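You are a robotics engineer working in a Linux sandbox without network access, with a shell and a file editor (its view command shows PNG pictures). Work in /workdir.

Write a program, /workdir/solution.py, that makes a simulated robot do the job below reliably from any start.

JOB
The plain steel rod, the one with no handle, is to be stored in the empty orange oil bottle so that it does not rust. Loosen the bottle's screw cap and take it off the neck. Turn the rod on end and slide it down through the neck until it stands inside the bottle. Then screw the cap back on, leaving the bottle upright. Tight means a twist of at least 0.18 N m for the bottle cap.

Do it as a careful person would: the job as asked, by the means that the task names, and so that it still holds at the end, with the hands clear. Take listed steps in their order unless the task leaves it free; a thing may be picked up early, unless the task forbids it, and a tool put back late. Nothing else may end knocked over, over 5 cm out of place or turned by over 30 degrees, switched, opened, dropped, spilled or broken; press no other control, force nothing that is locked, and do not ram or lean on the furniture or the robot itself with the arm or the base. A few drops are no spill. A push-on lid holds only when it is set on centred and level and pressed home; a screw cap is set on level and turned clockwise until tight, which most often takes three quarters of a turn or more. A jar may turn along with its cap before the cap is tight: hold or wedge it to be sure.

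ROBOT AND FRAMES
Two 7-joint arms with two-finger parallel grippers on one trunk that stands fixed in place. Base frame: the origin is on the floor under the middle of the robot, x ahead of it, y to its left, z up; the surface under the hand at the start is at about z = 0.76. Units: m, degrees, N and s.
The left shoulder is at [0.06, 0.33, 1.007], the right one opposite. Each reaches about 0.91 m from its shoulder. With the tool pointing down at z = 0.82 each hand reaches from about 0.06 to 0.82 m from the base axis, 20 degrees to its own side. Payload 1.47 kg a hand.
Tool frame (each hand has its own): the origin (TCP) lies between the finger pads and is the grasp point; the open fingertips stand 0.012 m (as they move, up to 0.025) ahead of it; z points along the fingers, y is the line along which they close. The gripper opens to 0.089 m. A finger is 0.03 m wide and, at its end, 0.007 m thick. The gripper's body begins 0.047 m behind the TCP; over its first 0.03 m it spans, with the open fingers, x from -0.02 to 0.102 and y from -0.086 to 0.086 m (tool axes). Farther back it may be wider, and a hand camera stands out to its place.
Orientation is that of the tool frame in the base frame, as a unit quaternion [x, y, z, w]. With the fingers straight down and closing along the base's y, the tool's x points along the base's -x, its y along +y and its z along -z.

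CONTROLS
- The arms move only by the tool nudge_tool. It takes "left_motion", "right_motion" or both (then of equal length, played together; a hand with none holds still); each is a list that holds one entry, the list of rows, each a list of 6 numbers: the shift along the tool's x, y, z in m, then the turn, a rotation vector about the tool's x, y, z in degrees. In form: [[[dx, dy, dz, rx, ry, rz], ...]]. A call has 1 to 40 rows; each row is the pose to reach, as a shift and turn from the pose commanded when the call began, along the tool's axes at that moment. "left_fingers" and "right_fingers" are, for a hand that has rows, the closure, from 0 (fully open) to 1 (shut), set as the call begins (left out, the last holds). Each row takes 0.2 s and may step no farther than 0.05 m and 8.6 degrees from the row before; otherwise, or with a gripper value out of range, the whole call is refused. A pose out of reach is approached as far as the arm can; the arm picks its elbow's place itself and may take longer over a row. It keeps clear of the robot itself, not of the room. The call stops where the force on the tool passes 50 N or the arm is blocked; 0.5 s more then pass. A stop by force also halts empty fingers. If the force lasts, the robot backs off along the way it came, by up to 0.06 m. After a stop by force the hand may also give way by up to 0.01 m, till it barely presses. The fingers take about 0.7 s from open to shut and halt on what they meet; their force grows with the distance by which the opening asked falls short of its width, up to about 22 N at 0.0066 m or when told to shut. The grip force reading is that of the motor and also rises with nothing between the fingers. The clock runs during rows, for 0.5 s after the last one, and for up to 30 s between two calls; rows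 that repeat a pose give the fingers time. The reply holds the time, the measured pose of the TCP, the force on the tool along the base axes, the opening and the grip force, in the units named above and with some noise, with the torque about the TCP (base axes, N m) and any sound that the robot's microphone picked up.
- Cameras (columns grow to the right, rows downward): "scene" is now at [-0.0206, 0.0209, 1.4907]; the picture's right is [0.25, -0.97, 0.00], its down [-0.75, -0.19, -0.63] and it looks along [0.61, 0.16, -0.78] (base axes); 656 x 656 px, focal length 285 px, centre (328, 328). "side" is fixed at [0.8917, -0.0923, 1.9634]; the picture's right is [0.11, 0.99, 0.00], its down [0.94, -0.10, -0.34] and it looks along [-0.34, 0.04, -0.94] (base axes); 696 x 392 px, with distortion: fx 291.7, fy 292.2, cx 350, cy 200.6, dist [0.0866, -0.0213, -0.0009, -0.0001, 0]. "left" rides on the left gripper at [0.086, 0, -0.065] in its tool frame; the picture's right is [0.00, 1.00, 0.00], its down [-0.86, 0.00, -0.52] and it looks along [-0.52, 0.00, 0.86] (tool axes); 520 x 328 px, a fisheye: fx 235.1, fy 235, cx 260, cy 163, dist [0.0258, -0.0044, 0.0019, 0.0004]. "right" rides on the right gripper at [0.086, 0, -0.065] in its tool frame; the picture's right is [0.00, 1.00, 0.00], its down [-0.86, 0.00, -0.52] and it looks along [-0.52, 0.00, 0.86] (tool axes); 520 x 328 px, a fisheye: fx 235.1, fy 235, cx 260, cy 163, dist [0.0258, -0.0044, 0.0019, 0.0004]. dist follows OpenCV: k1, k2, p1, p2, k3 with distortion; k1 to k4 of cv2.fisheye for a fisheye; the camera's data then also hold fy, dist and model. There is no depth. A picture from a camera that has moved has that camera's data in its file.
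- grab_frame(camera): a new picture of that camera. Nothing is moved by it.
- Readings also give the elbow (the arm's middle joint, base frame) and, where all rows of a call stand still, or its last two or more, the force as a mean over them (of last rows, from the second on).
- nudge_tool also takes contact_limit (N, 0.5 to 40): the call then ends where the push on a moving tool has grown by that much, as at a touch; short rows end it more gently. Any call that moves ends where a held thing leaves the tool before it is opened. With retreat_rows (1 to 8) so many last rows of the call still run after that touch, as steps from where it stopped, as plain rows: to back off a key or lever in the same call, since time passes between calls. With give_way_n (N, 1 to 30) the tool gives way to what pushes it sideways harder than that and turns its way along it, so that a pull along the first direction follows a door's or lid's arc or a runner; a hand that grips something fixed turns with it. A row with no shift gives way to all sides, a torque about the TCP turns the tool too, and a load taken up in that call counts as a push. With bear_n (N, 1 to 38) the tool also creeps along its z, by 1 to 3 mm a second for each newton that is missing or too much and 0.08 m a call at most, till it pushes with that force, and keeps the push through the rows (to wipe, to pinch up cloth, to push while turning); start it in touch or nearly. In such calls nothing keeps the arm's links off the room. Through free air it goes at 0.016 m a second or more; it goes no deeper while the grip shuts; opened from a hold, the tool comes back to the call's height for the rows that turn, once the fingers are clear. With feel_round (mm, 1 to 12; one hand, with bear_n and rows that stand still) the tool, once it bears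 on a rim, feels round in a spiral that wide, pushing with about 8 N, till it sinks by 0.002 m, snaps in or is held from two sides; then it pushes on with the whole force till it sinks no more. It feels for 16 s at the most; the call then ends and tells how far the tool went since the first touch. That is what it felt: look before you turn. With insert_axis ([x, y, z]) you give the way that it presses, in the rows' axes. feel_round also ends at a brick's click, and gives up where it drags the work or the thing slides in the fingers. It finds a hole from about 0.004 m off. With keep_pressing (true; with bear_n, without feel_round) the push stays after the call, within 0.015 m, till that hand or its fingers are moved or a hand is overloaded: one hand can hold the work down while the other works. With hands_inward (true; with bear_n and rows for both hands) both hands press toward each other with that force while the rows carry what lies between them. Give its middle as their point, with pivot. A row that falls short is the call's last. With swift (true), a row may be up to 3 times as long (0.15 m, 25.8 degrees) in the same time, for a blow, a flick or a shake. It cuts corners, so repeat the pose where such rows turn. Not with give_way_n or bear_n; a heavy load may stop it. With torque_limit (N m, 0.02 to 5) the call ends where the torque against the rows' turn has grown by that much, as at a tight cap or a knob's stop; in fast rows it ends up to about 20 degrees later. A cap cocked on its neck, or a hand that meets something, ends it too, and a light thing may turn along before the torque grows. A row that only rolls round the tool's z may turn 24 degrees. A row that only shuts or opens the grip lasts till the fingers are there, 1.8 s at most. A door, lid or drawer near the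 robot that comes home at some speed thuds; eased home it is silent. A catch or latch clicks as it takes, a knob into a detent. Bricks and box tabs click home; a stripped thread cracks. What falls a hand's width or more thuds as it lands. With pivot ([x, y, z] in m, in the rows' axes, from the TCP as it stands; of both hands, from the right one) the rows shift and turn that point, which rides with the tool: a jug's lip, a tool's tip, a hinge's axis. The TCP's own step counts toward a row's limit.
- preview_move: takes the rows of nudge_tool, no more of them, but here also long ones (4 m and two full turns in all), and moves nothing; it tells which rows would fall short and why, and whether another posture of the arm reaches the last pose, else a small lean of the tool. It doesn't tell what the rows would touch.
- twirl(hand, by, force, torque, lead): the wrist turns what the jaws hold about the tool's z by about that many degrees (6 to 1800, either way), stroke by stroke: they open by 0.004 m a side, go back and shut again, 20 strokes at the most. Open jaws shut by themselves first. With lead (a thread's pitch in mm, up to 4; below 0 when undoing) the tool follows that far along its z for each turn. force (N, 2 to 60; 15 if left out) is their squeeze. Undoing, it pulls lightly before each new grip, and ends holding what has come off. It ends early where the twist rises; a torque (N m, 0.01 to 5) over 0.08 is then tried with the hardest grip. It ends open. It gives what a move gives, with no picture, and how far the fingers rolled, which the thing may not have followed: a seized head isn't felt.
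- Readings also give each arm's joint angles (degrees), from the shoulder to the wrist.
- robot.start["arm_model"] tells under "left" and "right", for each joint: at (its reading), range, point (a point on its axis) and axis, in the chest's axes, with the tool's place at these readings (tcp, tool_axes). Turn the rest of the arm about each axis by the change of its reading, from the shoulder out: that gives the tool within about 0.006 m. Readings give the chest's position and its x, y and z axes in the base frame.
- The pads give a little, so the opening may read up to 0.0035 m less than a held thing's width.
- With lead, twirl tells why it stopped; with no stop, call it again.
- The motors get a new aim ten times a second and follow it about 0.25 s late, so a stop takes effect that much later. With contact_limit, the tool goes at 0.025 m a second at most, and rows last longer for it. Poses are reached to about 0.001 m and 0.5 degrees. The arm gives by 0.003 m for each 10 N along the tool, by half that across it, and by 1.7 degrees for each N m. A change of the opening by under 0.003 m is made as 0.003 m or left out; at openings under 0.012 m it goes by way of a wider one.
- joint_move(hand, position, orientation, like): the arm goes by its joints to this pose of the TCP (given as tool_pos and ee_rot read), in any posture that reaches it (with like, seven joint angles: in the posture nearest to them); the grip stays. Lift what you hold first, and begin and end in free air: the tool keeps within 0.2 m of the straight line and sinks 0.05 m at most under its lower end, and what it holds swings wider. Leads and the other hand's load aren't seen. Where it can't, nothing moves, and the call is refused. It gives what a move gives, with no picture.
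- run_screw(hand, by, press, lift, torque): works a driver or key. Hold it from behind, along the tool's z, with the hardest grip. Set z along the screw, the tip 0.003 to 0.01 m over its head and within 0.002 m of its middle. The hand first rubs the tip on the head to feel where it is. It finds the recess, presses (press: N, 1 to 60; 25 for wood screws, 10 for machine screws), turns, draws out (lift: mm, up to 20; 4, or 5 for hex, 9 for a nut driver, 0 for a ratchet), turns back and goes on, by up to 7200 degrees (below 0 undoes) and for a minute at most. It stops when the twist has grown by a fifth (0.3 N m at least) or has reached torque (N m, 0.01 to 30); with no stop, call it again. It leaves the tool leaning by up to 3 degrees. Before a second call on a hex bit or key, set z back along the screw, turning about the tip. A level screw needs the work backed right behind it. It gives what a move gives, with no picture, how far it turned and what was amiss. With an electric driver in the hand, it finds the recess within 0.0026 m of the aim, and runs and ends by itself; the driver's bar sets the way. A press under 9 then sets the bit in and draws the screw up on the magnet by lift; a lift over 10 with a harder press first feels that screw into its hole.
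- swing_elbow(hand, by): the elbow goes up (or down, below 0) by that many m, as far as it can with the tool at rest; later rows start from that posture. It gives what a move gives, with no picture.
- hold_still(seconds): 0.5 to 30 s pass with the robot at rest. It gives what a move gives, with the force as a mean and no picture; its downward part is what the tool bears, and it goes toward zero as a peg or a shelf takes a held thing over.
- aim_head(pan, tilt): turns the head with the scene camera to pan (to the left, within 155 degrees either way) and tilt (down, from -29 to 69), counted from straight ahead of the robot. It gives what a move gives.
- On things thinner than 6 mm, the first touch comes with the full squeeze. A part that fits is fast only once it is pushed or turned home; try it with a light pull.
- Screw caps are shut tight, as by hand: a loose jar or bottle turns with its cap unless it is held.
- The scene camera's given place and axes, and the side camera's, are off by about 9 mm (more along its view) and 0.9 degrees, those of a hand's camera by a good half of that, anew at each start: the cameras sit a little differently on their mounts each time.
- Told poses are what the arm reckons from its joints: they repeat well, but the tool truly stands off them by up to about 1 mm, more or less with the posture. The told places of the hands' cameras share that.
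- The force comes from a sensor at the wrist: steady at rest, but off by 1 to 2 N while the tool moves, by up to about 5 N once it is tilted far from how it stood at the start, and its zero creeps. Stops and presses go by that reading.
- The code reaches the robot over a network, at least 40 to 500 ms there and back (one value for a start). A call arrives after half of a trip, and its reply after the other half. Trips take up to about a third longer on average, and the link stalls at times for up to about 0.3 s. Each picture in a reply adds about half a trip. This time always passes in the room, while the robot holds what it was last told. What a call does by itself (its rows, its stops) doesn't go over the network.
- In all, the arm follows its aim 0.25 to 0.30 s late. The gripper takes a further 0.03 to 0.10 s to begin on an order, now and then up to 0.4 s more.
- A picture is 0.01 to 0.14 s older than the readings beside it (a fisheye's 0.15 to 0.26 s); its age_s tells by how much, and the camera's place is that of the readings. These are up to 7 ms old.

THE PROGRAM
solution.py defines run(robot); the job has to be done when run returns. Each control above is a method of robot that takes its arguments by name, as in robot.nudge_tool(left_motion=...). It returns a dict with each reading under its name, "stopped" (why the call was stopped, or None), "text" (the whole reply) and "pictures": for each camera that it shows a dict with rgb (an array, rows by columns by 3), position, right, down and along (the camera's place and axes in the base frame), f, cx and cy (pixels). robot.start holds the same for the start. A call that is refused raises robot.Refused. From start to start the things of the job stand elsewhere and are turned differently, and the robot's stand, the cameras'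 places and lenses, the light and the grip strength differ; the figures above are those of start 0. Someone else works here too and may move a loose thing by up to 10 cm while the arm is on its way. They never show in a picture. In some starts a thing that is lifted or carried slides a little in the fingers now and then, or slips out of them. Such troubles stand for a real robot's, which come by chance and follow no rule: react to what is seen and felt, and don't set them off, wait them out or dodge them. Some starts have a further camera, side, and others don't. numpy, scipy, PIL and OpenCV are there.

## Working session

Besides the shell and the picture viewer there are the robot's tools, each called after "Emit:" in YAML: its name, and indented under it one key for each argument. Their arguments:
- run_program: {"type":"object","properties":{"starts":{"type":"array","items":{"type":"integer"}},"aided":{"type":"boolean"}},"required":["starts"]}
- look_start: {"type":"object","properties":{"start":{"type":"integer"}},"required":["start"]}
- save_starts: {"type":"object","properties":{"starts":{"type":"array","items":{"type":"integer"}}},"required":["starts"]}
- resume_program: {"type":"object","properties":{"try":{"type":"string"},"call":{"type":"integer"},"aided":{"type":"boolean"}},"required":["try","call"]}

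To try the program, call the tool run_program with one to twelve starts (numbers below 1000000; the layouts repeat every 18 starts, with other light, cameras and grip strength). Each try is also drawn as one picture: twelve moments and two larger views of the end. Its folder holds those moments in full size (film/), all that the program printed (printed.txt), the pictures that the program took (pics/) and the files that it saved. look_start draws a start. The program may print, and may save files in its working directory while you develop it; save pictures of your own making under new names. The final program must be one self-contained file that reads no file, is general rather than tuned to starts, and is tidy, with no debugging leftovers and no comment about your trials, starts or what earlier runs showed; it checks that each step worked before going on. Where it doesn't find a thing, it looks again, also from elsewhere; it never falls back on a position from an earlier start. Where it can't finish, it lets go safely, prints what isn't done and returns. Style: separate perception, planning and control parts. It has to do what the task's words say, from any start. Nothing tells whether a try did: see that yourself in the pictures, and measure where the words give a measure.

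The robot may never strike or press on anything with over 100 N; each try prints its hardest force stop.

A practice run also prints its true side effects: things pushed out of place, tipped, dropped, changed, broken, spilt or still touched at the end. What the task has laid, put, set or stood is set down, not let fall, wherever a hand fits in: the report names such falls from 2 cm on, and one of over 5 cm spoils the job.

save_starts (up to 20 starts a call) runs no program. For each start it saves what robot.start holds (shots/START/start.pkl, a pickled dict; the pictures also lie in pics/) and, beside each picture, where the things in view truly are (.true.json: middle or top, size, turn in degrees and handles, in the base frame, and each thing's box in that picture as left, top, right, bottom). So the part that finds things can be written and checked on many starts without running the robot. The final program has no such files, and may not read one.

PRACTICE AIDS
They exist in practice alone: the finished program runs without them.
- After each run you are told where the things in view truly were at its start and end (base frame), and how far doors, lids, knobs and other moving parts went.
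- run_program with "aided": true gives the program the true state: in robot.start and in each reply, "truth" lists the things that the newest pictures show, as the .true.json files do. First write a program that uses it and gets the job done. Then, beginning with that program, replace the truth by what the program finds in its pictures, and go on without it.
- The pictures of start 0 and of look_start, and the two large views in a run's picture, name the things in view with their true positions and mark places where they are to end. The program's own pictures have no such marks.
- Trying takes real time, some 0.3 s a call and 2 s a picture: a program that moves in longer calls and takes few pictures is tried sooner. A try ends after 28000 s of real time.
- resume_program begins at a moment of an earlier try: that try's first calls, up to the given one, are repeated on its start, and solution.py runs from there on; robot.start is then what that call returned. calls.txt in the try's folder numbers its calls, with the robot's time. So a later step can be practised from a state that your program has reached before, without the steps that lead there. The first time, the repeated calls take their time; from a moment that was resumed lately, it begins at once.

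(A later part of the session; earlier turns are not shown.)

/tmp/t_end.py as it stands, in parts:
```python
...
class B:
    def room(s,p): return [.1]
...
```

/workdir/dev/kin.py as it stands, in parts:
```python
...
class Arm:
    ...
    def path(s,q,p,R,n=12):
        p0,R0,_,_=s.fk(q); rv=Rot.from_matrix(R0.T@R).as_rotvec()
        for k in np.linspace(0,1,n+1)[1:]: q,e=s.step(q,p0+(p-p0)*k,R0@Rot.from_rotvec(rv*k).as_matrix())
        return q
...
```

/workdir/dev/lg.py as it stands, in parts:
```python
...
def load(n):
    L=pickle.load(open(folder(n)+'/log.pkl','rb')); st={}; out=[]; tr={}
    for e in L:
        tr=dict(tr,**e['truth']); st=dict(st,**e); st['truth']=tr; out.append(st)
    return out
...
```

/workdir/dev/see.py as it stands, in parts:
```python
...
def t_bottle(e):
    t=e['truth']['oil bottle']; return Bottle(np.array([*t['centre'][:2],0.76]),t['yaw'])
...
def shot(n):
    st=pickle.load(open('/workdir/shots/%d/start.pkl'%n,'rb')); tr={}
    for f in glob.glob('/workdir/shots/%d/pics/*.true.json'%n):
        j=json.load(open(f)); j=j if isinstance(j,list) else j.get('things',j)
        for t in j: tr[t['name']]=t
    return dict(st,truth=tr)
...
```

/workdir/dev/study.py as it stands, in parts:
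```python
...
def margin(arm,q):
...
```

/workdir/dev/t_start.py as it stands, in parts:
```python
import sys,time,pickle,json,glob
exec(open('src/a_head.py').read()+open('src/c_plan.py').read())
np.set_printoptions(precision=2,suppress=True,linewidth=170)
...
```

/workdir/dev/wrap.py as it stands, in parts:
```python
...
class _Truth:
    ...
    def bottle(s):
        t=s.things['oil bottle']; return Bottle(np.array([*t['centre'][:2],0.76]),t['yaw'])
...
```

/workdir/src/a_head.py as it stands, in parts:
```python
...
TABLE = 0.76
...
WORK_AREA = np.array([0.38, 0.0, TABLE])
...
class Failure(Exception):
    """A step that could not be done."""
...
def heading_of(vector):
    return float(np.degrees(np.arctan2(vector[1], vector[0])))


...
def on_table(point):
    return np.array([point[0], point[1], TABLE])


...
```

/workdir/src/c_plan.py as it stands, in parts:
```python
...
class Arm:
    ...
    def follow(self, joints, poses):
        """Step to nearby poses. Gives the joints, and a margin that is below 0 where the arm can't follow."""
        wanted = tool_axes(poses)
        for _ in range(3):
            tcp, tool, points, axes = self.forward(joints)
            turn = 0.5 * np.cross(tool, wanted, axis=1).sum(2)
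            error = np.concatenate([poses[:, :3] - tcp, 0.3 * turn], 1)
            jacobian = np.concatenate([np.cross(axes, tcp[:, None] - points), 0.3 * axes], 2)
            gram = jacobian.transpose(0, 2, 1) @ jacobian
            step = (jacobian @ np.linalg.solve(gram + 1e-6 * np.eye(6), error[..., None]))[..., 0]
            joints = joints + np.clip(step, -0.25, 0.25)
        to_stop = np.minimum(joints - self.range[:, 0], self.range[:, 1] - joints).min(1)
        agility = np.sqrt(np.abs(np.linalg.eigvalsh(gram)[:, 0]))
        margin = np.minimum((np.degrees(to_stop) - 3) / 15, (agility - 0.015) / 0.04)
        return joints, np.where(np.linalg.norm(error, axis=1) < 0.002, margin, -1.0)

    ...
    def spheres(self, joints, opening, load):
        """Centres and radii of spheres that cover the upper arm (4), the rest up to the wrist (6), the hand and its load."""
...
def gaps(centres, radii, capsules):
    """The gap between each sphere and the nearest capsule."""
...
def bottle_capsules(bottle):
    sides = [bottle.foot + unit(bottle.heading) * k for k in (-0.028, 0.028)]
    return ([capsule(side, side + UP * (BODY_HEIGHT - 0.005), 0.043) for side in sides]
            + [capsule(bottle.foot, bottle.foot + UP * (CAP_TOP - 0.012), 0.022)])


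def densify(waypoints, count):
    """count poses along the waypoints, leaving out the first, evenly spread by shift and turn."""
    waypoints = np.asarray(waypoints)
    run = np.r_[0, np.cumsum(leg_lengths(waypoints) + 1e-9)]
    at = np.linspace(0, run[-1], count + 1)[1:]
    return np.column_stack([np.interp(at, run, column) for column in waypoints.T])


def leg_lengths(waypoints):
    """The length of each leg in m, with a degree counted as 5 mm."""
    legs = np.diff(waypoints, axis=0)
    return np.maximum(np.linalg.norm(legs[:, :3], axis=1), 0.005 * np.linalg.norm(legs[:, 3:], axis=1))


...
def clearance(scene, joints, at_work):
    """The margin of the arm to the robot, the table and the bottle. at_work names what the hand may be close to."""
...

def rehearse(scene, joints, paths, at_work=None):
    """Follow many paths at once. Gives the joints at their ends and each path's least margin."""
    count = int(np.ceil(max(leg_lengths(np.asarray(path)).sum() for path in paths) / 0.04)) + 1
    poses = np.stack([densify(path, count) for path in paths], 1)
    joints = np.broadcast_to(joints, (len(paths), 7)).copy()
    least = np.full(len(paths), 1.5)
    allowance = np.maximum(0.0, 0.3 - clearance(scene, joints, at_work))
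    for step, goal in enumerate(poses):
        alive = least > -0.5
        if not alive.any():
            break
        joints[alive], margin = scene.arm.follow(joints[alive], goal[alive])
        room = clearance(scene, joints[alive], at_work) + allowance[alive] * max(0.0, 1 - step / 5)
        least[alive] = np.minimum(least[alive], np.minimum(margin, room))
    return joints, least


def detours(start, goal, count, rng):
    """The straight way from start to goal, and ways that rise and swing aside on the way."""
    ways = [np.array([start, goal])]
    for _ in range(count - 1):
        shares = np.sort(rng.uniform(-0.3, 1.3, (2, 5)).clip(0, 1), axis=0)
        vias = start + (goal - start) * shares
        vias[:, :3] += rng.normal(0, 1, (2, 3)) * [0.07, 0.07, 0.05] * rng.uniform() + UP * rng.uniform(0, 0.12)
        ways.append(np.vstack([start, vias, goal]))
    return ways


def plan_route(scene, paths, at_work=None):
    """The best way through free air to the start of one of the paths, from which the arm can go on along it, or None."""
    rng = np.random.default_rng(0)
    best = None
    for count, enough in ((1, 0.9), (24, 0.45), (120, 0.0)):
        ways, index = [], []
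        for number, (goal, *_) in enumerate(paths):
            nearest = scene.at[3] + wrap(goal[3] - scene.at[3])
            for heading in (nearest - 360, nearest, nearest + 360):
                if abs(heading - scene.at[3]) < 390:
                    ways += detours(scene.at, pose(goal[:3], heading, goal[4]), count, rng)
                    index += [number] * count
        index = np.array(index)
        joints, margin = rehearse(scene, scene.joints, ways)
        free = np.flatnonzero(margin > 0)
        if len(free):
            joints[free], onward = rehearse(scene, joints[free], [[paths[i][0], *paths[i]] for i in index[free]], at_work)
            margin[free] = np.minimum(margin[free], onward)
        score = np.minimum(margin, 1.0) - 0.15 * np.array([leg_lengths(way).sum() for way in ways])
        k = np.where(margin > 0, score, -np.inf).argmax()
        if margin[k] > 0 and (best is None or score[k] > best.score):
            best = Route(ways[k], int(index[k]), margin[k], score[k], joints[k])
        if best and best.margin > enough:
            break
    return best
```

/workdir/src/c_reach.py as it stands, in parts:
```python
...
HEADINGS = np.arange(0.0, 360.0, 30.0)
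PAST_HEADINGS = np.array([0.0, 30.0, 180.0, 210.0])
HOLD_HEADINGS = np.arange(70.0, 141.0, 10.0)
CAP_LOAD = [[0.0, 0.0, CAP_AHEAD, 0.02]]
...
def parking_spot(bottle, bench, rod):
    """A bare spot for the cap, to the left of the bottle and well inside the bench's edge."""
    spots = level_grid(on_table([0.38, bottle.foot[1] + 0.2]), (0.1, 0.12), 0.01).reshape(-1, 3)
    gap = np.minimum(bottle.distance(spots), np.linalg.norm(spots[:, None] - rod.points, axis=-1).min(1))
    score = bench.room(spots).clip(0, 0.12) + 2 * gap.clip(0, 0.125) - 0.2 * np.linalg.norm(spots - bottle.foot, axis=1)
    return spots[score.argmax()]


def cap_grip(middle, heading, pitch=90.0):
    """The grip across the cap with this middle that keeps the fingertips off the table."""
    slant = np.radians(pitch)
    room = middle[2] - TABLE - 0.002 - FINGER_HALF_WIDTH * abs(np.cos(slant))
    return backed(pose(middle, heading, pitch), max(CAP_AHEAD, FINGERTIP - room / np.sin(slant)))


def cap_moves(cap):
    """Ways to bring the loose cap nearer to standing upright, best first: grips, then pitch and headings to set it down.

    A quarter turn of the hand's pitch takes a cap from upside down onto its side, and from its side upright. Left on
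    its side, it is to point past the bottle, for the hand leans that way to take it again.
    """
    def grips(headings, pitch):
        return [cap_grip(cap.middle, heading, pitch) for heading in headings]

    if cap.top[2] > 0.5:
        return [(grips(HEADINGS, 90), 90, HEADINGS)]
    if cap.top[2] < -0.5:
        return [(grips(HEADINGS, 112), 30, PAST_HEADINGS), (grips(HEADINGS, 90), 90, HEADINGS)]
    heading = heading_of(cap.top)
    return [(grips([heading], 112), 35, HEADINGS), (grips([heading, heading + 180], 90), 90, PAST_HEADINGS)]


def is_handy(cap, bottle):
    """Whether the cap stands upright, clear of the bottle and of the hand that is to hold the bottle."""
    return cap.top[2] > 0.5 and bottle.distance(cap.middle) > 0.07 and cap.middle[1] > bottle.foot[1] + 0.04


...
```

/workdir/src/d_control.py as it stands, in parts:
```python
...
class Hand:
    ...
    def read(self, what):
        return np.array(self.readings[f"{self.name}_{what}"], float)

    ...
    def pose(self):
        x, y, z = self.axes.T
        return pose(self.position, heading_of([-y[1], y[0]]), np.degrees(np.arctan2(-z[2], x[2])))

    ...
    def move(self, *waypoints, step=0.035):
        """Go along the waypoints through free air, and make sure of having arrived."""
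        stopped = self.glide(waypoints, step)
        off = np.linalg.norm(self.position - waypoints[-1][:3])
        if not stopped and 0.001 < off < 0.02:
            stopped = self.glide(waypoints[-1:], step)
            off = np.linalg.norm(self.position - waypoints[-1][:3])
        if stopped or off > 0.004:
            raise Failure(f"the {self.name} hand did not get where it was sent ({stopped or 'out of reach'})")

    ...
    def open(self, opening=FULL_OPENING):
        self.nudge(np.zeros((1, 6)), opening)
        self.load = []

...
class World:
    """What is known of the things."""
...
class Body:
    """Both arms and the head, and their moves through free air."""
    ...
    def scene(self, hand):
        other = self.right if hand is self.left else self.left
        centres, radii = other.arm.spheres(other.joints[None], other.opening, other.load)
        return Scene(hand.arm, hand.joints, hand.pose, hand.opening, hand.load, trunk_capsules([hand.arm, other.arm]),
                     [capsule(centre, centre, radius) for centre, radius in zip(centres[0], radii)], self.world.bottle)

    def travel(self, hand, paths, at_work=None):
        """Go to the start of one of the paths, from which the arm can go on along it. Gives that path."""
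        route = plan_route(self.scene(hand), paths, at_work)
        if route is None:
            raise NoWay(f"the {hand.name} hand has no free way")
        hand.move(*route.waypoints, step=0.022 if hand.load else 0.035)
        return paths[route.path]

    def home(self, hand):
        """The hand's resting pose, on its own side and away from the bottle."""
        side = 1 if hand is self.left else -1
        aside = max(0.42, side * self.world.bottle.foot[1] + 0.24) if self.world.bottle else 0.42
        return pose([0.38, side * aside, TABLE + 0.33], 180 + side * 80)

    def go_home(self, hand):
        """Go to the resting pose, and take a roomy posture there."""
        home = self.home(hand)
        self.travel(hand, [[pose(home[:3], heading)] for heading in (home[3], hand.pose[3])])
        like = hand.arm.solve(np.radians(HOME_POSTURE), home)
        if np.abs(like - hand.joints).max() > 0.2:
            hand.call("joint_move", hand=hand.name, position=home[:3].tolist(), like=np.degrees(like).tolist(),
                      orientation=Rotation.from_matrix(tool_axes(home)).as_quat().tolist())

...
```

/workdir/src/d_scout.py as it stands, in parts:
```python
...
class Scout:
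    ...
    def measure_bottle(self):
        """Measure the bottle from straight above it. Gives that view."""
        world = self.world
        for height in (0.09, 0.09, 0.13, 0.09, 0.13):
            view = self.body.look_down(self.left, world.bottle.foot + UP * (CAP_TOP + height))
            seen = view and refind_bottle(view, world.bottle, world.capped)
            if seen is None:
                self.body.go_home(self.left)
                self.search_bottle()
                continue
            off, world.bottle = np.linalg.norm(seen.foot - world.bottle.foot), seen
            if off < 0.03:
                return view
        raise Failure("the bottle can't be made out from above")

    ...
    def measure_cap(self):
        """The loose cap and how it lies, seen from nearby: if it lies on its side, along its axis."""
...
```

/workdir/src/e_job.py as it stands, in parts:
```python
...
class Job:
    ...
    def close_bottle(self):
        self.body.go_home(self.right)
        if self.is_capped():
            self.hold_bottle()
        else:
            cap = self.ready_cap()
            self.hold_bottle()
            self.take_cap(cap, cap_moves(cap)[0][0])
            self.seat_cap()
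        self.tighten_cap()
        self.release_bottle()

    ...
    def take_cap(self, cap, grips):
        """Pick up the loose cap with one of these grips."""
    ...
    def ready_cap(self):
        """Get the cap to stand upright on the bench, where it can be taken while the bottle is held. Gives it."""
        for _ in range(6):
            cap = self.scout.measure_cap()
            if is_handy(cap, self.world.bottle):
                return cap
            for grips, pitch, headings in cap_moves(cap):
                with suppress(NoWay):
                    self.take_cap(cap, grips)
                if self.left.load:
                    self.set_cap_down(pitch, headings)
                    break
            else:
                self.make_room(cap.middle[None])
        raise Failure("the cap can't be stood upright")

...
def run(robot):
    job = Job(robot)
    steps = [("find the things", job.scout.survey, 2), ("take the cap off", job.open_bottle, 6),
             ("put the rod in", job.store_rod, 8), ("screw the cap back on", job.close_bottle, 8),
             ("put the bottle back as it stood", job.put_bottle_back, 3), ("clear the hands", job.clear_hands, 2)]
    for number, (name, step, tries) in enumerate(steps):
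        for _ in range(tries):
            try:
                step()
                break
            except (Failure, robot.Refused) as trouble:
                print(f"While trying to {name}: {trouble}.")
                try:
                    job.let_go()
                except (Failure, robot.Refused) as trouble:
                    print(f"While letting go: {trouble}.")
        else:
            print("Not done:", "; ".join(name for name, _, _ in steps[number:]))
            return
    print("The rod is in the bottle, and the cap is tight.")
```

Emit:
run_program:
  starts: [0,2,4,5]
  aided: true

```text
start 0: the program ran to its end; ended at 686 s after 329 calls; force stops 0; side effects: none; picture: runs/015_start0/film.png
truly, at the start (base frame, m): oil bottle middle [0.308, 0.209, 0.865], turned -113.0 degrees; steel rod middle [0.388, -0.064, 0.765], turned -17.0 degrees; bottle orange top [0.308, 0.209, 0.764], turned -113.0 degrees; tool stand middle [0.956, -0.249, 0.786], turned 90.0 degrees; bottle cap middle [0.308, 0.209, 0.964], turned -113.0 degrees; black meter lead middle [0.649, -0.316, 0.773]; red meter lead middle [0.67, -0.385, 0.773]; hob lid middle [0.742, -0.314, 0.77], turned 113.0 degrees; black probe middle [0.757, -0.247, 0.771], turned 24.0 degrees; red probe middle [0.757, -0.22, 0.771], turned 24.0 degrees; green battery middle [0.58, -0.099, 0.775], turned 95.0 degrees; multimeter middle [0.802, -0.352, 0.783], turned -72.0 degrees; small spanner middle [0.788, -0.279, 0.767], turned -155.0 degrees; large spanner middle [0.764, -0.19, 0.769], turned -158.0 degrees; carton flap middle [0.753, -0.611, 0.829], turned to -0.0 degrees (shut 0.0, open 150.0); yellow screwdriver middle [0.65, -0.024, 0.767], turned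 102.0 degrees
truly, at the end (base frame, m): oil bottle middle [0.31, 0.212, 0.865], turned -114.0 degrees; steel rod middle [0.308, 0.202, 0.85], turned 86.0 degrees; tool stand middle [0.956, -0.249, 0.786], turned 90.0 degrees; bottle cap middle [0.31, 0.212, 0.964], turned 99.0 degrees; insulating tape middle [0.555, 0.37, 0.769], turned 90.0 degrees; spirit pad tin middle [0.562, 0.285, 0.769], turned 90.0 degrees; black meter lead middle [0.649, -0.316, 0.773]; red meter lead middle [0.67, -0.385, 0.773]; fan rotor middle [0.696, 0.456, 0.777], turned 155.0 degrees
truly, parts that move: carton flap turns from 0 (shut) to 150 (open) degrees: -0 at the start, -0 to -0 on the way, -0 at the end; iron mains switch turns from -12 (shut) to 12 (open) degrees: -12 at the start, -12 to -12 on the way, -12 at the end
While trying to put the rod in: the right hand did not get where it was sent (stopped in row 13 (right hand): the held thing left the tool; the commanded pose is now the measured one).
While trying to put the rod in: the right hand did not get where it was sent (stopped in row 6 (right hand): the held thing left the tool; the commanded pose is now the measured one).
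While trying to screw the cap back on: the left hand did not get where it was sent (stopped in row 7 (left hand): the held thing left the tool; the commanded pose is now the measured one).
The rod is in the bottle, and the cap is tight.

start 2: the program ran to its end; ended at 566 s after 248 calls; force stops 0; side effects: none; picture: runs/015_start2/film.png
truly, at the start (base frame, m): oil bottle middle [0.389, 0.083, 0.865], turned 49.0 degrees; steel rod middle [0.288, -0.057, 0.765], turned 177.0 degrees; tool stand middle [0.907, -0.299, 0.786], turned 90.0 degrees; bottle cap middle [0.389, 0.083, 0.964], turned 49.0 degrees; green battery middle [0.53, -0.148, 0.775], turned 95.0 degrees; glass fuse middle [0.55, 0.039, 0.763], turned 175.0 degrees; yellow screwdriver middle [0.6, -0.073, 0.767], turned 102.0 degrees; spirit pad tin middle [0.512, 0.235, 0.769], turned 90.0 degrees
truly, at the end (base frame, m): oil bottle middle [0.389, 0.082, 0.865], turned 48.0 degrees; steel rod middle [0.388, 0.078, 0.85], turned 26.0 degrees; tool stand middle [0.907, -0.299, 0.786], turned 90.0 degrees; insulating tape middle [0.505, 0.32, 0.769], turned 90.0 degrees; bottle cap middle [0.389, 0.082, 0.964], turned -20.0 degrees; black meter lead middle [0.599, -0.366, 0.773]; spirit pad tin middle [0.512, 0.235, 0.769], turned 90.0 degrees; red meter lead middle [0.62, -0.435, 0.773]; fan rotor middle [0.646, 0.406, 0.777], turned 155.0 degrees; black meter plug middle [0.704, -0.404, 0.807], turned -72.0 degrees; red meter plug middle [0.712, -0.429, 0.807], turned -72.0 degrees; green battery middle [0.53, -0.148, 0.775], turned 95.0 degrees; iron mains switch middle [0.655, 0.602, 0.794], turned to -12.0 degrees (shut -12.0, open 12.0); tape roll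 middle [0.61, 0.185, 0.783], turned 90.0 degrees
truly, parts that move: iron mains switch turns from -12 (shut) to 12 (open) degrees: -12 at the start, -12 to -12 on the way, -12 at the end; meter power key slides from 0 (shut) to 2 (open) mm: -0 at the start, -0 to -0 on the way, -0 at the end
While trying to put the rod in: the right hand did not get where it was sent (stopped in row 16 (right hand): the held thing left the tool; the commanded pose is now the measured one).
The rod is in the bottle, and the cap is tight.

start 4: the program ran to its end; ended at 1200 s after 650 calls; force stops 0; side effects: bottle orange/cap tipped; picture: runs/015_start4/film.png
truly, at the start (base frame, m): oil bottle middle [0.349, -0.047, 0.865], turned -39.0 degrees; steel rod middle [0.415, -0.272, 0.765], turned 1.0 degrees; tool stand middle [0.956, -0.199, 0.786], turned 90.0 degrees; bottle cap middle [0.349, -0.047, 0.964], turned -39.0 degrees
truly, at the end (base frame, m): oil bottle middle [0.349, -0.047, 0.865], turned -39.0 degrees; steel rod middle [0.348, -0.041, 0.85], turned -128.0 degrees; bottle orange top [0.349, -0.047, 0.764], turned -39.0 degrees; tool stand middle [0.956, -0.199, 0.786], turned 90.0 degrees; bottle cap middle [0.457, 0.077, 0.778], turned 120.0 degrees; glass fuse middle [0.6, 0.108, 0.763], turned 175.0 degrees; glass fuse middle [0.6, 0.138, 0.763], turned 175.0 degrees; green battery middle [0.58, -0.049, 0.775], turned 95.0 degrees; yellow screwdriver middle [0.65, 0.026, 0.767], turned 102.0 degrees; spirit pad tin middle [0.562, 0.335, 0.769], turned 90.0 degrees; tape roll middle [0.66, 0.285, 0.783], turned 90.0 degrees; fan capacitor middle [0.78, 0.14, 0.769], turned 102.0 degrees; repair ticket middle [0.788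, -0.04, 0.761], its own corners [[0.814, -0.038, 0.76], [0.775, -0.017, 0.76], [0.762, -0.042, 0.76], [0.801, -0.063, 0.76]], 100% lying open; insulating tape middle [0.555, 0.42, 0.769], turned 90.0 degrees; torch barrel middle [0.795, 0.235, 0.774], turned 138.0 degrees; screw middle [0.725, -0.174, 0.768], turned -60.0 degrees
truly, parts that move: carton flap turns from 0 (shut) to 150 (open) degrees: -0 at the start, -0 to -0 on the way, -0 at the end; meter power key slides from 0 (shut) to 2 (open) mm: -0 at the start, -0 to -0 on the way, -0 at the end
While trying to put the rod in: the right hand did not get where it was sent (stopped in row 8 (right hand): the held thing left the tool; the commanded pose is now the measured one).
While trying to screw the cap back on: the left hand did not get where it was sent (stopped in row 13 (left hand): the held thing left the tool; the commanded pose is now the measured one).
While trying to screw the cap back on: the left hand did not get where it was sent (stopped in row 19 (left hand): the held thing left the tool; the commanded pose is now the measured one).
While trying to screw the cap back on: the left hand did not get where it was sent (stopped in row 32 (left hand): the held thing left the tool; the commanded pose is now the measured one).
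While letting go: the left hand has no free way.
While trying to screw the cap back on: the left hand has no free way.
While trying to screw the cap back on: the cap can't be stood upright.
While trying to screw the cap back on: the cap can't be stood upright.
all(s,control,**k)
  File "solution.py", line 991, in call
    reply = getattr(self.robot, control)(**arguments)
  File "solution.py", line 1660, in f
    if len(T.log)>650: raise RuntimeError('dev call limit')
                       ^^^^^^^^^^^^^^^^^^^^^^^^^^^^^^^^^^^^
RuntimeError: dev call limit

start 5: the program ran to its end; ended at 397 s after 180 calls; force stops 0; side effects: none; picture: runs/015_start5/film.png
truly, at the start (base frame, m): oil bottle middle [0.441, 0.265, 0.865], turned -96.0 degrees; steel rod middle [0.344, -0.287, 0.765], turned -149.0 degrees; tool stand middle [0.957, -0.249, 0.786], turned 90.0 degrees; bottle cap middle [0.441, 0.265, 0.964], turned -96.0 degrees; insulating tape middle [0.555, 0.37, 0.769], turned 90.0 degrees; spirit pad tin middle [0.562, 0.285, 0.769], turned 90.0 degrees
truly, at the end (base frame, m): oil bottle middle [0.441, 0.266, 0.865], turned -96.0 degrees; steel rod middle [0.439, 0.277, 0.85], turned -62.0 degrees; tool stand middle [0.957, -0.249, 0.786], turned 90.0 degrees; bottle cap middle [0.43, 0.455, 0.77], turned -105.0 degrees; insulating tape middle [0.555, 0.37, 0.769], turned 90.0 degrees; spirit pad tin middle [0.562, 0.285, 0.769], turned 90.0 degrees; green battery middle [0.58, -0.098, 0.775], turned 95.0 degrees; fan rotor middle [0.696, 0.456, 0.777], turned 155.0 degrees; black meter lead middle [0.649, -0.316, 0.773]
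truly, parts that move: iron mains switch turns from -12 (shut) to 12 (open) degrees: -12 at the start, -12 to -12 on the way, -12 at the end; carton flap turns from 0 (shut) to 150 (open) degrees: -0 at the start, -0 to -0 on the way, -0 at the end
While trying to screw the cap back on: the right hand has no free way.
While letting go: the right hand has no free way.
While trying to screw the cap back on: the right hand has no free way.
While letting go: the right hand has no free way.
While trying to screw the cap back on: the right hand has no free way.
While letting go: the right hand has no free way.
While trying to screw the cap back on: the right hand has no free way.
While letting go: the right hand has no free way.
While trying to screw the cap back on: the right hand has no free way.
While letting go: the right hand has no free way.
While trying to screw the cap back on: the right hand has no free way.
While letting go: the right hand has no free way.
While trying to screw the cap back on: the right hand has no free way.
While letting go: the right hand has no free way.
While trying to screw the cap back on: the right hand has no free way.
While letting go: the right hand has no free way.
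Not done: screw the cap back on; put the bottle back as it stood; clear the hands
```

```bash
cd /workdir; for s in 0 2 4 5; do echo == $s; grep -B2 "FAIL" runs/015_start$s/log.txt | grep -v "^--" | cut -c1-60,150-420 | head -24; done
```

```text
== 0
[264] #126 aim_rod
[267]    reply nudge_tool ['stopped in row 13 (right hand): 
[267] FAIL in aim_rod the right hand did not get where it wais now the measured one) | cap {'centre': [0.39, 0.39, 0.77], 'yaw': 15.0, 'tilt': 0, 'foot_top_z': [0.76, 0.78], 'seen': 266.9} rod {'centre': [0.375, 0.006, 0.765], 'yaw': -31.0, 'tilt': 1, 'foot_top_z': [0.759, 0.771], 'seen': 266.9}
[326]      shut right 0.0099 22.0
[327]    reply nudge_tool ['stopped in row 6 (right hand): t
[327] FAIL in take_rod the right hand did not get where it wis now the measured one) | cap {'centre': [0.39, 0.39, 0.77], 'yaw': 15.0, 'tilt': 0, 'foot_top_z': [0.76, 0.78], 'seen': 327.2} rod {'centre': [0.376, 0.009, 0.765], 'yaw': -32.0, 'tilt': 45, 'foot_top_z': [0.757, 0.773], 'seen': 327.2}
[475] #235 seat_cap
[478]    reply nudge_tool ['stopped in row 7 (left hand): th
[478] FAIL in seat_cap the left hand did not get where it wa now the measured one) | cap {'centre': [0.461, 0.378, 0.77], 'yaw': 9.0, 'tilt': 0, 'foot_top_z': [0.76, 0.78], 'seen': 478.1} rod {'centre': [0.313, 0.201, 0.85], 'yaw': 119.0, 'tilt': 98, 'foot_top_z': [0.763, 0.936], 'seen': 478.1}
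== 2
[270] #120 aim_rod
[274]    reply nudge_tool ['stopped in row 16 (right hand): 
[274] FAIL in aim_rod the right hand did not get where it wais now the measured one) | cap {'centre': [0.36, 0.271, 0.77], 'yaw': 29.0, 'tilt': 0, 'foot_top_z': [0.76, 0.78], 'seen': 273.7} rod {'centre': [0.365, -0.071, 0.765], 'yaw': -147.0, 'tilt': 88, 'foot_top_z': [0.758, 0.771], 'seen': 273.7}
== 4
[225]      shut right 0.0101 28.4
[227]    reply nudge_tool ['stopped in row 8 (right hand): t
[227] FAIL in take_rod the right hand did not get where it wis now the measured one) | cap {'centre': [0.46, 0.074, 0.77], 'yaw': -106.0, 'tilt': 0, 'foot_top_z': [0.76, 0.78], 'seen': 226.6} rod {'centre': [0.413, -0.273, 0.765], 'yaw': 2.0, 'tilt': 1, 'foot_top_z': [0.759, 0.771], 'seen': 226.6}
[397] #187 seat_cap
[401]    reply nudge_tool ['heard: thud', 'stopped in row 13
[401] FAIL in seat_cap the left hand did not get where it was now the measured one) | cap {'centre': [0.556, -0.138, 0.77], 'yaw': 159.0, 'tilt': 180, 'foot_top_z': [0.76, 0.78], 'seen': 400.9} rod {'centre': [0.348, -0.041, 0.851], 'yaw': -95.0, 'tilt': 90, 'foot_top_z': [0.764, 0.937], 'seen': 400.9}
[491]      #233 parking_spot: [0.46   0.0727 0.76  ] | 
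[502]    reply nudge_tool ['stopped in row 19 (left hand): t
[502] FAIL in set_cap_down the left hand did not get where ise is now the measured one) | cap {'centre': [0.477, 0.028, 0.778], 'yaw': 65.0, 'tilt': 90, 'foot_top_z': [0.753, 0.802], 'seen': 502.1} rod {'centre': [0.348, -0.041, 0.85], 'yaw': -128.0, 'tilt': 90, 'foot_top_z': [0.764, 0.937], 'seen': 502.1}
[565]      #267 parking_spot: [0.46   0.0726 0.76  ] | 
[573]    reply nudge_tool ['stopped in row 32 (left hand): t
[573] FAIL in set_cap_down the left hand did not get where ise is now the measured one) | cap {'centre': [0.565, 0.074, 0.77], 'yaw': 63.0, 'tilt': 180, 'foot_top_z': [0.76, 0.78], 'seen': 572.7} rod {'centre': [0.348, -0.041, 0.85], 'yaw': -128.0, 'tilt': 90, 'foot_top_z': [0.764, 0.937], 'seen': 572.7}
[582] #274 clear_hands
[582]      #274 plan_route: NONE | 
[582] FAIL in clear_hands the left hand has no free way | ca'seen': 582.3} rod {'centre': [0.348, -0.041, 0.85], 'yaw': -128.0, 'tilt': 90, 'foot_top_z': [0.764, 0.937], 'seen': 582.3}
[584]      #275 plan_route: NONE | 
[584]      #275 plan_route: NONE | 
[584] FAIL in measure_bottle the left hand has no free way |], 'seen': 584.2} rod {'centre': [0.348, -0.041, 0.85], 'yaw': -128.0, 'tilt': 90, 'foot_top_z': [0.764, 0.937], 'seen': 584.2}
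[674] #317 take_cap
[675]      #318 plan_route: NONE | 
[675] FAIL in take_cap the left hand has no free way | cap {'seen': 674.9} rod {'centre': [0.348, -0.041, 0.85], 'yaw': -128.0, 'tilt': 90, 'foot_top_z': [0.764, 0.937], 'seen': 674.9}
[702] #336 take_cap
[704]      #337 plan_route: NONE | 
[704] FAIL in take_cap the left hand has no free way | cap {seen': 703.6} rod {'centre': [0.348, -0.041, 0.85], 'yaw': -128.0, 'tilt': 90, 'foot_top_z': [0.764, 0.937], 'seen': 703.6}
== 5
[286] #121 close_bottle
[286]      #121 plan_route: NONE | 
[286] FAIL in close_bottle the right hand has no free way |  'seen': 285.6} rod {'centre': [0.439, 0.277, 0.85], 'yaw': -62.0, 'tilt': 85, 'foot_top_z': [0.764, 0.937], 'seen': 285.6}
[297] #127 clear_hands
[299]      #128 plan_route: NONE | 
[299] FAIL in clear_hands the right hand has no free way | c'seen': 298.9} rod {'centre': [0.439, 0.277, 0.85], 'yaw': -62.0, 'tilt': 85, 'foot_top_z': [0.764, 0.937], 'seen': 298.9}
[299] #128 close_bottle
[299]      #128 plan_route: NONE | 
[299] FAIL in close_bottle the right hand has no free way |  'seen': 298.9} rod {'centre': [0.439, 0.277, 0.85], 'yaw': -62.0, 'tilt': 85, 'foot_top_z': [0.764, 0.937], 'seen': 298.9}
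[312] #134 clear_hands
[314]      #136 plan_route: NONE | 
[314] FAIL in clear_hands the right hand has no free way | c'seen': 314.5} rod {'centre': [0.439, 0.277, 0.85], 'yaw': -62.0, 'tilt': 85, 'foot_top_z': [0.764, 0.937], 'seen': 314.5}
[314] #136 close_bottle
[314]      #136 plan_route: NONE | 
[314] FAIL in close_bottle the right hand has no free way |  'seen': 314.5} rod {'centre': [0.439, 0.277, 0.85], 'yaw': -62.0, 'tilt': 85, 'foot_top_z': [0.764, 0.937], 'seen': 314.5}
[327] #142 clear_hands
[329]      #143 plan_route: NONE | 
[329] FAIL in clear_hands the right hand has no free way | c'seen': 328.6} rod {'centre': [0.439, 0.277, 0.85], 'yaw': -62.0, 'tilt': 85, 'foot_top_z': [0.764, 0.937], 'seen': 328.6}
[329] #143 close_bottle
[329]      #143 plan_route: NONE | 
[329] FAIL in close_bottle the right hand has no free way |  'seen': 328.6} rod {'centre': [0.439, 0.277, 0.85], 'yaw': -62.0, 'tilt': 85, 'foot_top_z': [0.764, 0.937], 'seen': 328.6}
[341] #149 clear_hands
[343]      #150 plan_route: NONE | 
[343] FAIL in clear_hands the right hand has no free way | c'seen': 342.7} rod {'centre': [0.439, 0.277, 0.85], 'yaw': -62.0, 'tilt': 85, 'foot_top_z': [0.764, 0.937], 'seen': 342.7}
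```

```bash
cd /workdir && cat > dev/pl.py <<'E'
import sys,time; sys.path.insert(0,'/workdir/dev')
import see
from see import *
for f in sorted(glob.glob('/workdir/src/[cd]*.py')): exec(compile(open(f).read(),f,'exec'))
class FakeRobot:
    def __init__(s,e): s.start=dict(e,arm_model=shot(0)['arm_model'])
def body_at(run,i):
    e=load(run)[i]; w=World(bottle=t_bottle(e)); return Body(FakeRobot(e),w)
def parts(sc,q):
    c,r=sc.arm.spheres(q[None],sc.opening,sc.load); c=c[0]
    print('joints',np.degrees(q).round(0),'kin',sc.arm.follow(q[None],sc.at[None])[1].round(2),'at',sc.at.round(3))
    print(' above',(c[:,2]-r-TABLE).round(2)); print(' trunk',gaps(c,r,sc.trunk).round(2)); print(' other',gaps(c,r,sc.other_arm).round(2)); print(' bottle',gaps(c,r,bottle_capsules(sc.bottle)).round(2))
    print(' self',(np.linalg.norm(c[8:,None]-c[None,:3],axis=-1)-r[8:,None]-r[:3]).min().round(3))
E
cat > /tmp/t.py <<'E'
exec(open('/workdir/dev/pl.py').read())
for run,i,h in (('15_5',121,1),('15_4',274,0)):
    b=body_at(run,i); sc=b.scene(b.hands[h]); parts(sc,sc.joints)
    for k in range(i-7,i+1): e=load(run)[k]; print(k,e['call'],e[b.hands[h].name+'_joint angles'],e[b.hands[h].name+'_tool_pos'])
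E
python3 /tmp/t.py; sed -n '/#267 parking/,$p' runs/015_start4/log.txt | cut -c1-170 | grep -v "move_bottle\|grip_top\|release_top\|is_capped" | head -60
```

```text
joints [ 51.  32. -13. 125. -36. -75.  19.] kin [1.15] at [ 0.416  0.17   1.017 75.004  0.049]
 above [0.24 0.33 0.41 0.37 0.38 0.31 0.25 0.19 0.12 0.2  0.21 0.2  0.2  0.31 0.28 0.23 0.23 0.24 0.24]
 trunk [-0.06  0.05  0.15  0.14  0.22  0.22  0.23  0.25  0.28  0.28  0.33  0.32  0.29  0.32  0.33  0.35  0.27  0.33  0.29]
 other [0.53 0.5  0.49 0.45 0.44 0.43 0.44 0.44 0.45 0.43 0.39 0.33 0.28 0.27 0.31 0.29 0.26 0.25 0.24]
 bottle [0.54 0.52 0.51 0.45 0.39 0.33 0.29 0.25 0.22 0.24 0.2  0.14 0.1  0.16 0.17 0.1  0.1  0.07 0.07]
 self 0.196
114 grab_frame [51.8, 22.7, -11.6, 103.3, -46.8, -49.4, 39.9] [0.4359, 0.2453, 1.1794]
115 grab_frame [51.8, 22.7, -11.6, 103.3, -46.8, -49.4, 39.9] [0.4359, 0.2453, 1.1794]
116 nudge_tool [52.6, 29.0, -11.1, 107.9, -39.1, -56.7, 30.2] [0.4359, 0.2462, 1.1106]
117 grab_frame [52.6, 29.0, -11.1, 107.9, -39.1, -56.7, 30.2] [0.4359, 0.2462, 1.1106]
118 nudge_tool [52.6, 36.3, -10.1, 108.7, -34.4, -62.8, 24.1] [0.4359, 0.2477, 1.0488]
119 nudge_tool [53.3, 45.0, -10.4, 107.0, -31.0, -68.7, 20.6] [0.4375, 0.2479, 0.9875]
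120 nudge_tool [53.1, 45.0, -10.5, 106.9, -31.4, -68.8, 20.8] [0.4374, 0.2471, 0.9875]
121 nudge_tool [50.7, 32.5, -12.8, 124.7, -36.4, -74.8, 19.2] [0.4165, 0.1697, 1.0171]
joints [  20.   76.    0.   21.   22.  132. -153.] kin [-0.33] at [  0.508   0.073   0.856 179.744  36.255]
 above [0.19 0.21 0.24 0.17 0.26 0.26 0.25 0.25 0.24 0.19 0.16 0.12 0.09 0.17 0.17 0.1  0.1  0.08 0.08]
 trunk [-0.06  0.05  0.15  0.14  0.23  0.32  0.39  0.46  0.52  0.58  0.54  0.5   0.46  0.43  0.47  0.44  0.47  0.42  0.44]
 other [0.54 0.52 0.49 0.48 0.47 0.46 0.46 0.47 0.48 0.5  0.5  0.49 0.49 0.46 0.48 0.55 0.5  0.55 0.52]
 bottle [0.28 0.22 0.19 0.15 0.2  0.2  0.22 0.24 0.27 0.28 0.24 0.19 0.15 0.14 0.17 0.18 0.13 0.15 0.12]
 self 0.16
267 nudge_tool [47.6, 10.4, -11.7, 137.9, -11.4, 10.9, -158.5] [0.4716, 0.0305, 0.8323]
268 nudge_tool [25.9, 58.1, -7.0, 59.5, 23.4, 114.1, -161.6] [0.4727, 0.0719, 0.8254]
269 hold_still [25.9, 58.1, -7.0, 59.5, 23.4, 114.1, -161.6] [0.4729, 0.0718, 0.8255]
270 hold_still [25.9, 58.1, -7.0, 59.5, 23.4, 114.1, -161.6] [0.4729, 0.0718, 0.8255]
271 nudge_tool [25.9, 58.1, -7.0, 59.5, 23.4, 114.1, -161.6] [0.4729, 0.0718, 0.8255]
272 nudge_tool [20.1, 76.5, 0.3, 20.9, 21.6, 132.4, -152.6] [0.5082, 0.0729, 0.8564]
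273 nudge_tool [20.1, 76.5, 0.3, 21.1, 21.6, 132.4, -152.7] [0.508, 0.0728, 0.8565]
274 nudge_tool [20.1, 76.5, 0.3, 20.9, 21.7, 132.4, -152.7] [0.508, 0.0727, 0.8564]
[565]      #267 parking_spot: [0.46   0.0726 0.76  ] | 
[573]    reply nudge_tool ['stopped in row 32 (left hand): the held thing left the tool; the commanded pose is now the measured ']
[573] FAIL in set_cap_down the left hand did not get where it was sent (stopped in row 32 (left hand): the held thing left the tool; the commanded pose is now the measure
[573] #268 let_go
[579]    reply nudge_tool ['left hand out of reach, approached as far as the arm can: row 5 (row 5: the arm is stretched; short ']
[582] #274 clear_hands
[582]      #274 plan_route: NONE | 
[582] FAIL in clear_hands the left hand has no free way | cap {'centre': [0.565, 0.074, 0.77], 'yaw': 63.0, 'tilt': 180, 'foot_top_z': [0.76, 0.78], 'seen': 582.3} rod {'
[582] #274 close_bottle
[584]      #275 plan_route: NONE | 
[584]      #275 plan_route: NONE | 
[584] FAIL in measure_bottle the left hand has no free way | cap {'centre': [0.565, 0.074, 0.77], 'yaw': 63.0, 'tilt': 180, 'foot_top_z': [0.76, 0.78], 'seen': 584.2} rod
[584] #275 let_go
[590]    reply nudge_tool ['left hand out of reach, approached as far as the arm can: row 2 (row 2: the arm is stretched; short ']
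[594] #281 clear_hands
[594]      #281 plan_route: margin 0.04 len 0.74 | 
[606] #285 close_bottle
[614]      #289 refind_bottle: at [ 0.349 -0.047] h141 err [ 0.  -0.3] -0.2 | again 0.93 
[614]      #289 find_mouth: err [ 0.1 -0.1] | rim 0.92 dr 0.17 hollow 0.46 
[614] #289 ready_cap
[621]      #293 find_cap: at [0.566 0.075 0.77 ] top [-0. -0. -1.] err [ 1.   0.6 -0.1] tilt 180 | fits [1.05 0.3  0.72 0.72 0.34 0.23 0.28] hollow 0.54 
[624]      #296 find_cap: at [0.565 0.074 0.77 ] top [-0. -0. -1.] err [0.4 0.4 0.2] tilt 180 | fits [1.05 0.16 0.27 0.48 0.47 0.42 0.22] hollow 0.60 
[624] #296 take_cap
[629]      #300 find_cap: at [0.565 0.075 0.77 ] top [-0. -0. -1.] err [0.5 0.5 0.3] tilt 180 | fits [1.05 0.4  0.43 0.61 0.53 0.51 0.41] hollow 0.41 
[636]      feel left False short by [ 0.4  0.4 -0.1] [-0.1 -0.5  0.7]
[637]      shut left 0.0347 27.4
[640] #305 set_cap_down
[640]      #305 parking_spot: [0.46   0.0727 0.76  ] | 
[653]      feel left True short by [ 0.3  0.1 16.2] [ 4.  -0.8  0.6]
[661]      #313 find_cap: at [0.466 0.061 0.777] top [-0.85 -0.53 -0.  ] err [0.  0.4 0.5] tilt 90 | fits [0.44 0.98 0.98 0.81 0.26 0.43 0.43] hollow 0.94 
[674]      #317 find_cap: at [0.466 0.061 0.776] top [-0.86 -0.5  -0.  ] err [-0.3 -0.4 -0.6] tilt 90 | fits [0.7  0.84 0.94 0.88 0.32 0.24 0.36] hollow 0.62 
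[674] #317 take_cap
[675]      #318 plan_route: NONE | 
[675] FAIL in take_cap the left hand has no free way | cap {'centre': [0.466, 0.061, 0.777], 'yaw': 121.0, 'tilt': 90, 'foot_top_z': [0.755, 0.798], 'seen': 674.9} rod {'
[675] #318 take_cap
[679]      #322 find_cap: at [0.466 0.061 0.776] top [-0.85 -0.53 -0.  ] err [-0.2 -0.1 -0.6] tilt 90 | fits [0.48 0.77 0.89 0.89 0.28 0.3  0.32] hollow 0.72 
[684]      feel left False short by [ 0.3  0.1 -0.1] [ 0.3  0.6 -0.1]
[686]      shut left 0.0339 27.0
[688] #326 set_cap_down
[688]      #326 parking_spot: [0.46   0.0727 0.76  ] | 
[693]      feel left True short by [ 0.3  0.  11.2] [ 0.6  0.3 -0.2]
[699]      #333 find_cap: at [0.461 0.072 0.777] top [-0.86 -0.51 -0.  ] err [ 0.7 -0.  -0.2] tilt 90 | fits [0.48 0.95 1.   0.98 0.32 0.26 0.3 ] hollow 0.73 
[702]      #336 find_cap: at [0.46  0.072 0.776] top [-0.88 -0.48 -0.  ] err [ 0.1 -0.2 -0.6] tilt 90 | fits [0.73 0.88 0.95 0.89 0.34 0.36 0.31] hollow 0.57 
[702] #336 take_cap
[704]      #337 plan_route: NONE | 
[704] FAIL in take_cap the left hand has no free way | cap {'centre': [0.46, 0.072, 0.777], 'yaw': 120.0, 'tilt': 90, 'foot_top_z': [0.755, 0.798], 'seen': 703.6} rod {'c
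[704] #337 take_cap
[708]      #341 find_cap: at [0.46  0.072 0.777] top [-0.86 -0.51 -0.  ] err [ 0.4  0.1 -0.3] tilt 90 | fits [0.52 0.89 0.9  0.86 0.26 0.31 0.33] hollow 0.74 
[714]      feel left False short by [ 0.3 -0.6 -0.1] [0.6 0.5 0.4]
[716]      shut left 0.0335 27.5
[718] #346 set_cap_down
[718]      #346 parking_spot: [0.46   0.0727 0.76  ] | 
[724]      feel left True short by [-0.2  0.3 11.1] [0.8 0.4 0. ]
[730]      #354 find_cap: at [0.46  0.073 0.777] top [-0.87 -0.49 -0.  ] err [ 0.2 -0.1  0.1] tilt 90 | fits [0.44 1.   1.   1.   0.32 0.18 0.32] hollow 0.76 
[733]      #357 find_cap: at [0.46  0.073 0.776] top [-0.86 -0.52 -0.  ] err [-0.2 -0.3 -0.9] tilt 90 | fits [0.75 0.88 0.95 0.89 0.32 0.31 0.32] hollow 0.60 
[733] #357 take_cap
[734]      #358 plan_route: NONE | 
[734] FAIL in take_cap the left hand has no free way | cap {'centre': [0.46, 0.073, 0.777], 'yaw': 120.0, 'tilt': 90, 'foot_top_z': [0.755, 0.798], 'seen': 734.4} rod {'c
[734] #358 take_cap
[739]      #362 find_cap: at [0.46  0.073 0.777] top [-0.87 -0.49 -0.  ] err [ 0.1 -0.2 -0.4] tilt 90 | fits [0.5  0.87 0.88 0.83 0.33 0.28 0.28] hollow 0.70 
```

```bash
cd /workdir && python3 - <<'E'
p='src/c_plan.py'; s=open(p).read()
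a=s.index('def rehearse'); b=s.index('def detours')
s=s[:a]+'''def rehearse(scene, joints, paths, at_work=None):
    """Follow many paths at once. Gives the joints at their ends and each path's least margin.

    An arm that starts in a tight spot is allowed its first steps to get out of it.
    """
    count = int(np.ceil(max(leg_lengths(np.asarray(path)).sum() for path in paths) / 0.04)) + 1
    poses = np.stack([densify(path, count) for path in paths], 1)
    joints, agility = scene.arm.follow(np.broadcast_to(joints, (len(paths), 7)), np.array([path[0] for path in paths]))
    allowances = np.maximum(0.0, 0.3 - np.array([agility, clearance(scene, joints, at_work)]))
    least = np.full(len(paths), 1.5)
    for step, goal in enumerate(poses):
        alive = least > -0.5
        if not alive.any():
            break
        joints[alive], agility = scene.arm.follow(joints[alive], goal[alive])
        margins = [agility, clearance(scene, joints[alive], at_work)] + allowances[:, alive] * max(0.0, 1 - step / 5)
        least[alive] = np.minimum(least[alive], margins.min(0))
    return joints, least


'''+s[b:]
s=s.replace("joints, margin = rehearse(scene, scene.joints, ways)","joints, margin = rehearse(scene, scene.joints, ways, leaving=True)")
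s=s.replace("def rehearse(scene, joints, paths, at_work=None):","def rehearse(scene, joints, paths, at_work=None, leaving=False):")
s=s.replace("An arm that starts in a tight spot is allowed its first steps to get out of it.","An arm that is leaving a tight spot is allowed its first steps to get out of it.")
s=s.replace("allowances = np.maximum(","allowances = leaving * np.maximum(")
s=s.replace("np.where(np.linalg.norm(error, axis=1) < 0.002, margin, -1.0)","np.where(np.linalg.norm(error, axis=1) < 0.002, margin, -2.0)")
open(p,'w').write(s)

p='src/c_reach.py'; s=open(p).read()
s=s.replace("PAST_HEADINGS = np.array([0.0, 30.0, 180.0, 210.0])\n","")
s=s.replace("def cap_moves(cap):","def cap_moves(cap, away):")
s=s.replace("its side, it is to point past the bottle, for the hand leans that way to take it again.","its side, it must not point at the bottle (away is the heading from that), for the hand leans that way to take it.")
s=s.replace("30, PAST_HEADINGS)","30, away + np.arange(-105, 106, 15))").replace("90, PAST_HEADINGS)","90, (away - 90, away + 90))")
s=s.replace('''    score = bench.room(spots).clip(0, 0.12) + 2 * gap.clip(0, 0.125) - 0.2 * np.linalg.norm(spots - bottle.foot, axis=1)
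''','''    detour = np.linalg.norm(spots - bottle.foot, axis=1) + 2 * np.maximum(spots[:, 0] - WORK_AREA[0], 0)
    score = bench.room(spots).clip(0, 0.12) + 2 * gap.clip(0, 0.125) - 0.2 * detour
''').replace("on_table([0.38, bottle.foot[1] + 0.2])","on_table([WORK_AREA[0], bottle.foot[1] + 0.2])")
open(p,'w').write(s)

p='src/e_job.py'; s=open(p).read()
s=s.replace("self.take_cap(cap, cap_moves(cap)[0][0])","self.take_cap(cap, [cap_grip(cap.middle, heading) for heading in HEADINGS])")
s=s.replace('''        for _ in range(6):
            cap = self.scout.measure_cap()
            if is_handy(cap, self.world.bottle):
                return cap
            for grips, pitch, headings in cap_moves(cap):''','''        world = self.world
        for _ in range(6):
            cap = self.scout.measure_cap()
            if is_handy(cap, world.bottle):
                return cap
            away = heading_of(parking_spot(world.bottle, world.bench, world.rod) - world.bottle.foot)
            for grips, pitch, headings in cap_moves(cap, away):''')
s=s.replace("job.close_bottle, 8)","job.close_bottle, 10)").replace("job.store_rod, 8)","job.store_rod, 10)")
open(p,'w').write(s)

p='src/d_control.py'; s=open(p).read()
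s=s.replace('''        self.travel(hand, [[pose(home[:3], heading)] for heading in (home[3], hand.pose[3])])
''','''        try:
            self.travel(hand, [[pose(home[:3], heading)] for heading in (home[3], hand.pose[3])])
        except NoWay:
            self.travel(hand, [[pose(home[:3], heading, pitch)] for heading in HEADINGS[::2] for pitch in (0, 45, 90)])
''')
s=s.replace('''        if stopped or off > 0.004:
''','''        if stopped and "left the tool" in stopped:
            raise Failure(f"what the {self.name} hand held has slipped out")
        if stopped or off > 0.004:
''')
open(p,'w').write(s)
E
cat > /tmp/t.py <<'E'
exec(open('/workdir/dev/pl.py').read())
for run,i,h in (('15_5',121,1),('15_4',274,0)):
    b=body_at(run,i); hand=b.hands[h]; sc=b.scene(hand); home=b.home(hand)
    for paths in ([[pose(home[:3], heading)] for heading in (home[3], hand.pose[3])],[[pose(home[:3], heading, pitch)] for heading in HEADINGS[::2] for pitch in (0, 45, 90)]):
        t=time.time(); r=plan_route(sc,paths); print(r and (r.margin,r.waypoints.round(2),np.degrees(r.joints).round()),time.time()-t)
L=load('15_5')
for k in range(100,116): e=L[k]; print(k,e['tag'],e['call'],e['right_joint angles'],e['right_tool_pos'])
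E
python3 /tmp/t.py
```

```text
None 1.094306230545044
(np.float64(0.9827511383064597), array([[  0.42,   0.17,   1.02,  75.  ,   0.05],
       [  0.38,  -0.42,   1.09, -60.  ,  45.  ]]), array([ 50., -20., -24., 129., 125., -76., -75.])) 0.07726454734802246
(np.float64(0.8680427979201263), array([[  0.51,   0.07,   0.86, 179.74,  36.25],
       [  0.54,   0.08,   0.93, 203.9 ,  51.51],
       [  0.42,   0.25,   0.95, 260.  ,  90.  ],
       [  0.38,   0.42,   1.09, 260.  ,  90.  ]]), array([  13.,  -31.,  -21.,  123.,  -10.,   86., -105.])) 0.08413910865783691
(np.float64(0.881980027433246), array([[  0.51,   0.07,   0.86, 179.74,  36.25],
       [  0.49,   0.08,   0.99, 221.29,  36.25],
       [  0.37,   0.32,   1.11, 237.93,  26.16],
       [  0.38,   0.42,   1.09, 240.  ,   0.  ]]), array([ -20.,   30.,  -24.,   89.,   42.,  151., -154.])) 0.36234354972839355
100 search_rod grab_frame [76.5, -58.9, -40.7, 133.3, -34.1, 96.7, -101.9] [0.3453, -0.2874, 1.0493]
101 reach_over_rod nudge_tool [46.1, -32.0, -34.3, 152.1, -20.8, 57.0, -3.3] [0.368, -0.2723, 0.9055]
102 reach_over_rod hold_still [46.1, -32.0, -34.3, 152.1, -20.8, 57.0, -3.3] [0.3679, -0.2723, 0.9056]
103 reach_over_rod grab_frame [46.1, -32.0, -34.3, 152.1, -20.8, 57.0, -3.3] [0.3679, -0.2723, 0.9056]
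104 take_rod nudge_tool [54.7, -6.2, -42.0, 149.6, -7.2, 35.3, -12.4] [0.4146, -0.2455, 0.8203]
105 take_rod nudge_tool [54.9, -5.9, -42.0, 149.6, -6.9, 35.0, -12.9] [0.4141, -0.2447, 0.8189]
106 take_rod hold_still [54.9, -5.9, -42.0, 149.6, -6.9, 35.0, -12.9] [0.4142, -0.2447, 0.819]
107 take_rod grab_frame [54.9, -5.9, -42.0, 149.6, -6.9, 35.0, -12.9] [0.4142, -0.2447, 0.819]
108 take_rod nudge_tool [55.6, 2.1, -41.6, 150.7, 3.0, 27.8, -20.3] [0.4141, -0.2447, 0.7843]
109 take_rod nudge_tool [55.6, 2.1, -41.6, 150.7, 3.0, 27.8, -20.3] [0.4142, -0.2448, 0.7843]
110 take_rod nudge_tool [55.6, 2.0, -41.6, 150.6, 2.7, 28.0, -20.1] [0.4141, -0.2446, 0.7851]
111 take_rod nudge_tool [52.5, -10.8, -39.5, 148.3, -10.5, 40.5, -10.1] [0.4143, -0.2443, 0.8446]
112 aim_rod nudge_tool [52.7, -45.6, -21.5, 150.8, -16.4, 19.3, 0.3] [0.4253, -0.1, 1.1375]
113 aim_rod nudge_tool [51.8, 22.7, -11.6, 103.3, -46.8, -49.4, 39.9] [0.4359, 0.2453, 1.1794]
114 aim_rod grab_frame [51.8, 22.7, -11.6, 103.3, -46.8, -49.4, 39.9] [0.4359, 0.2453, 1.1794]
115 lower_rod grab_frame [51.8, 22.7, -11.6, 103.3, -46.8, -49.4, 39.9] [0.4359, 0.2453, 1.1794]
```

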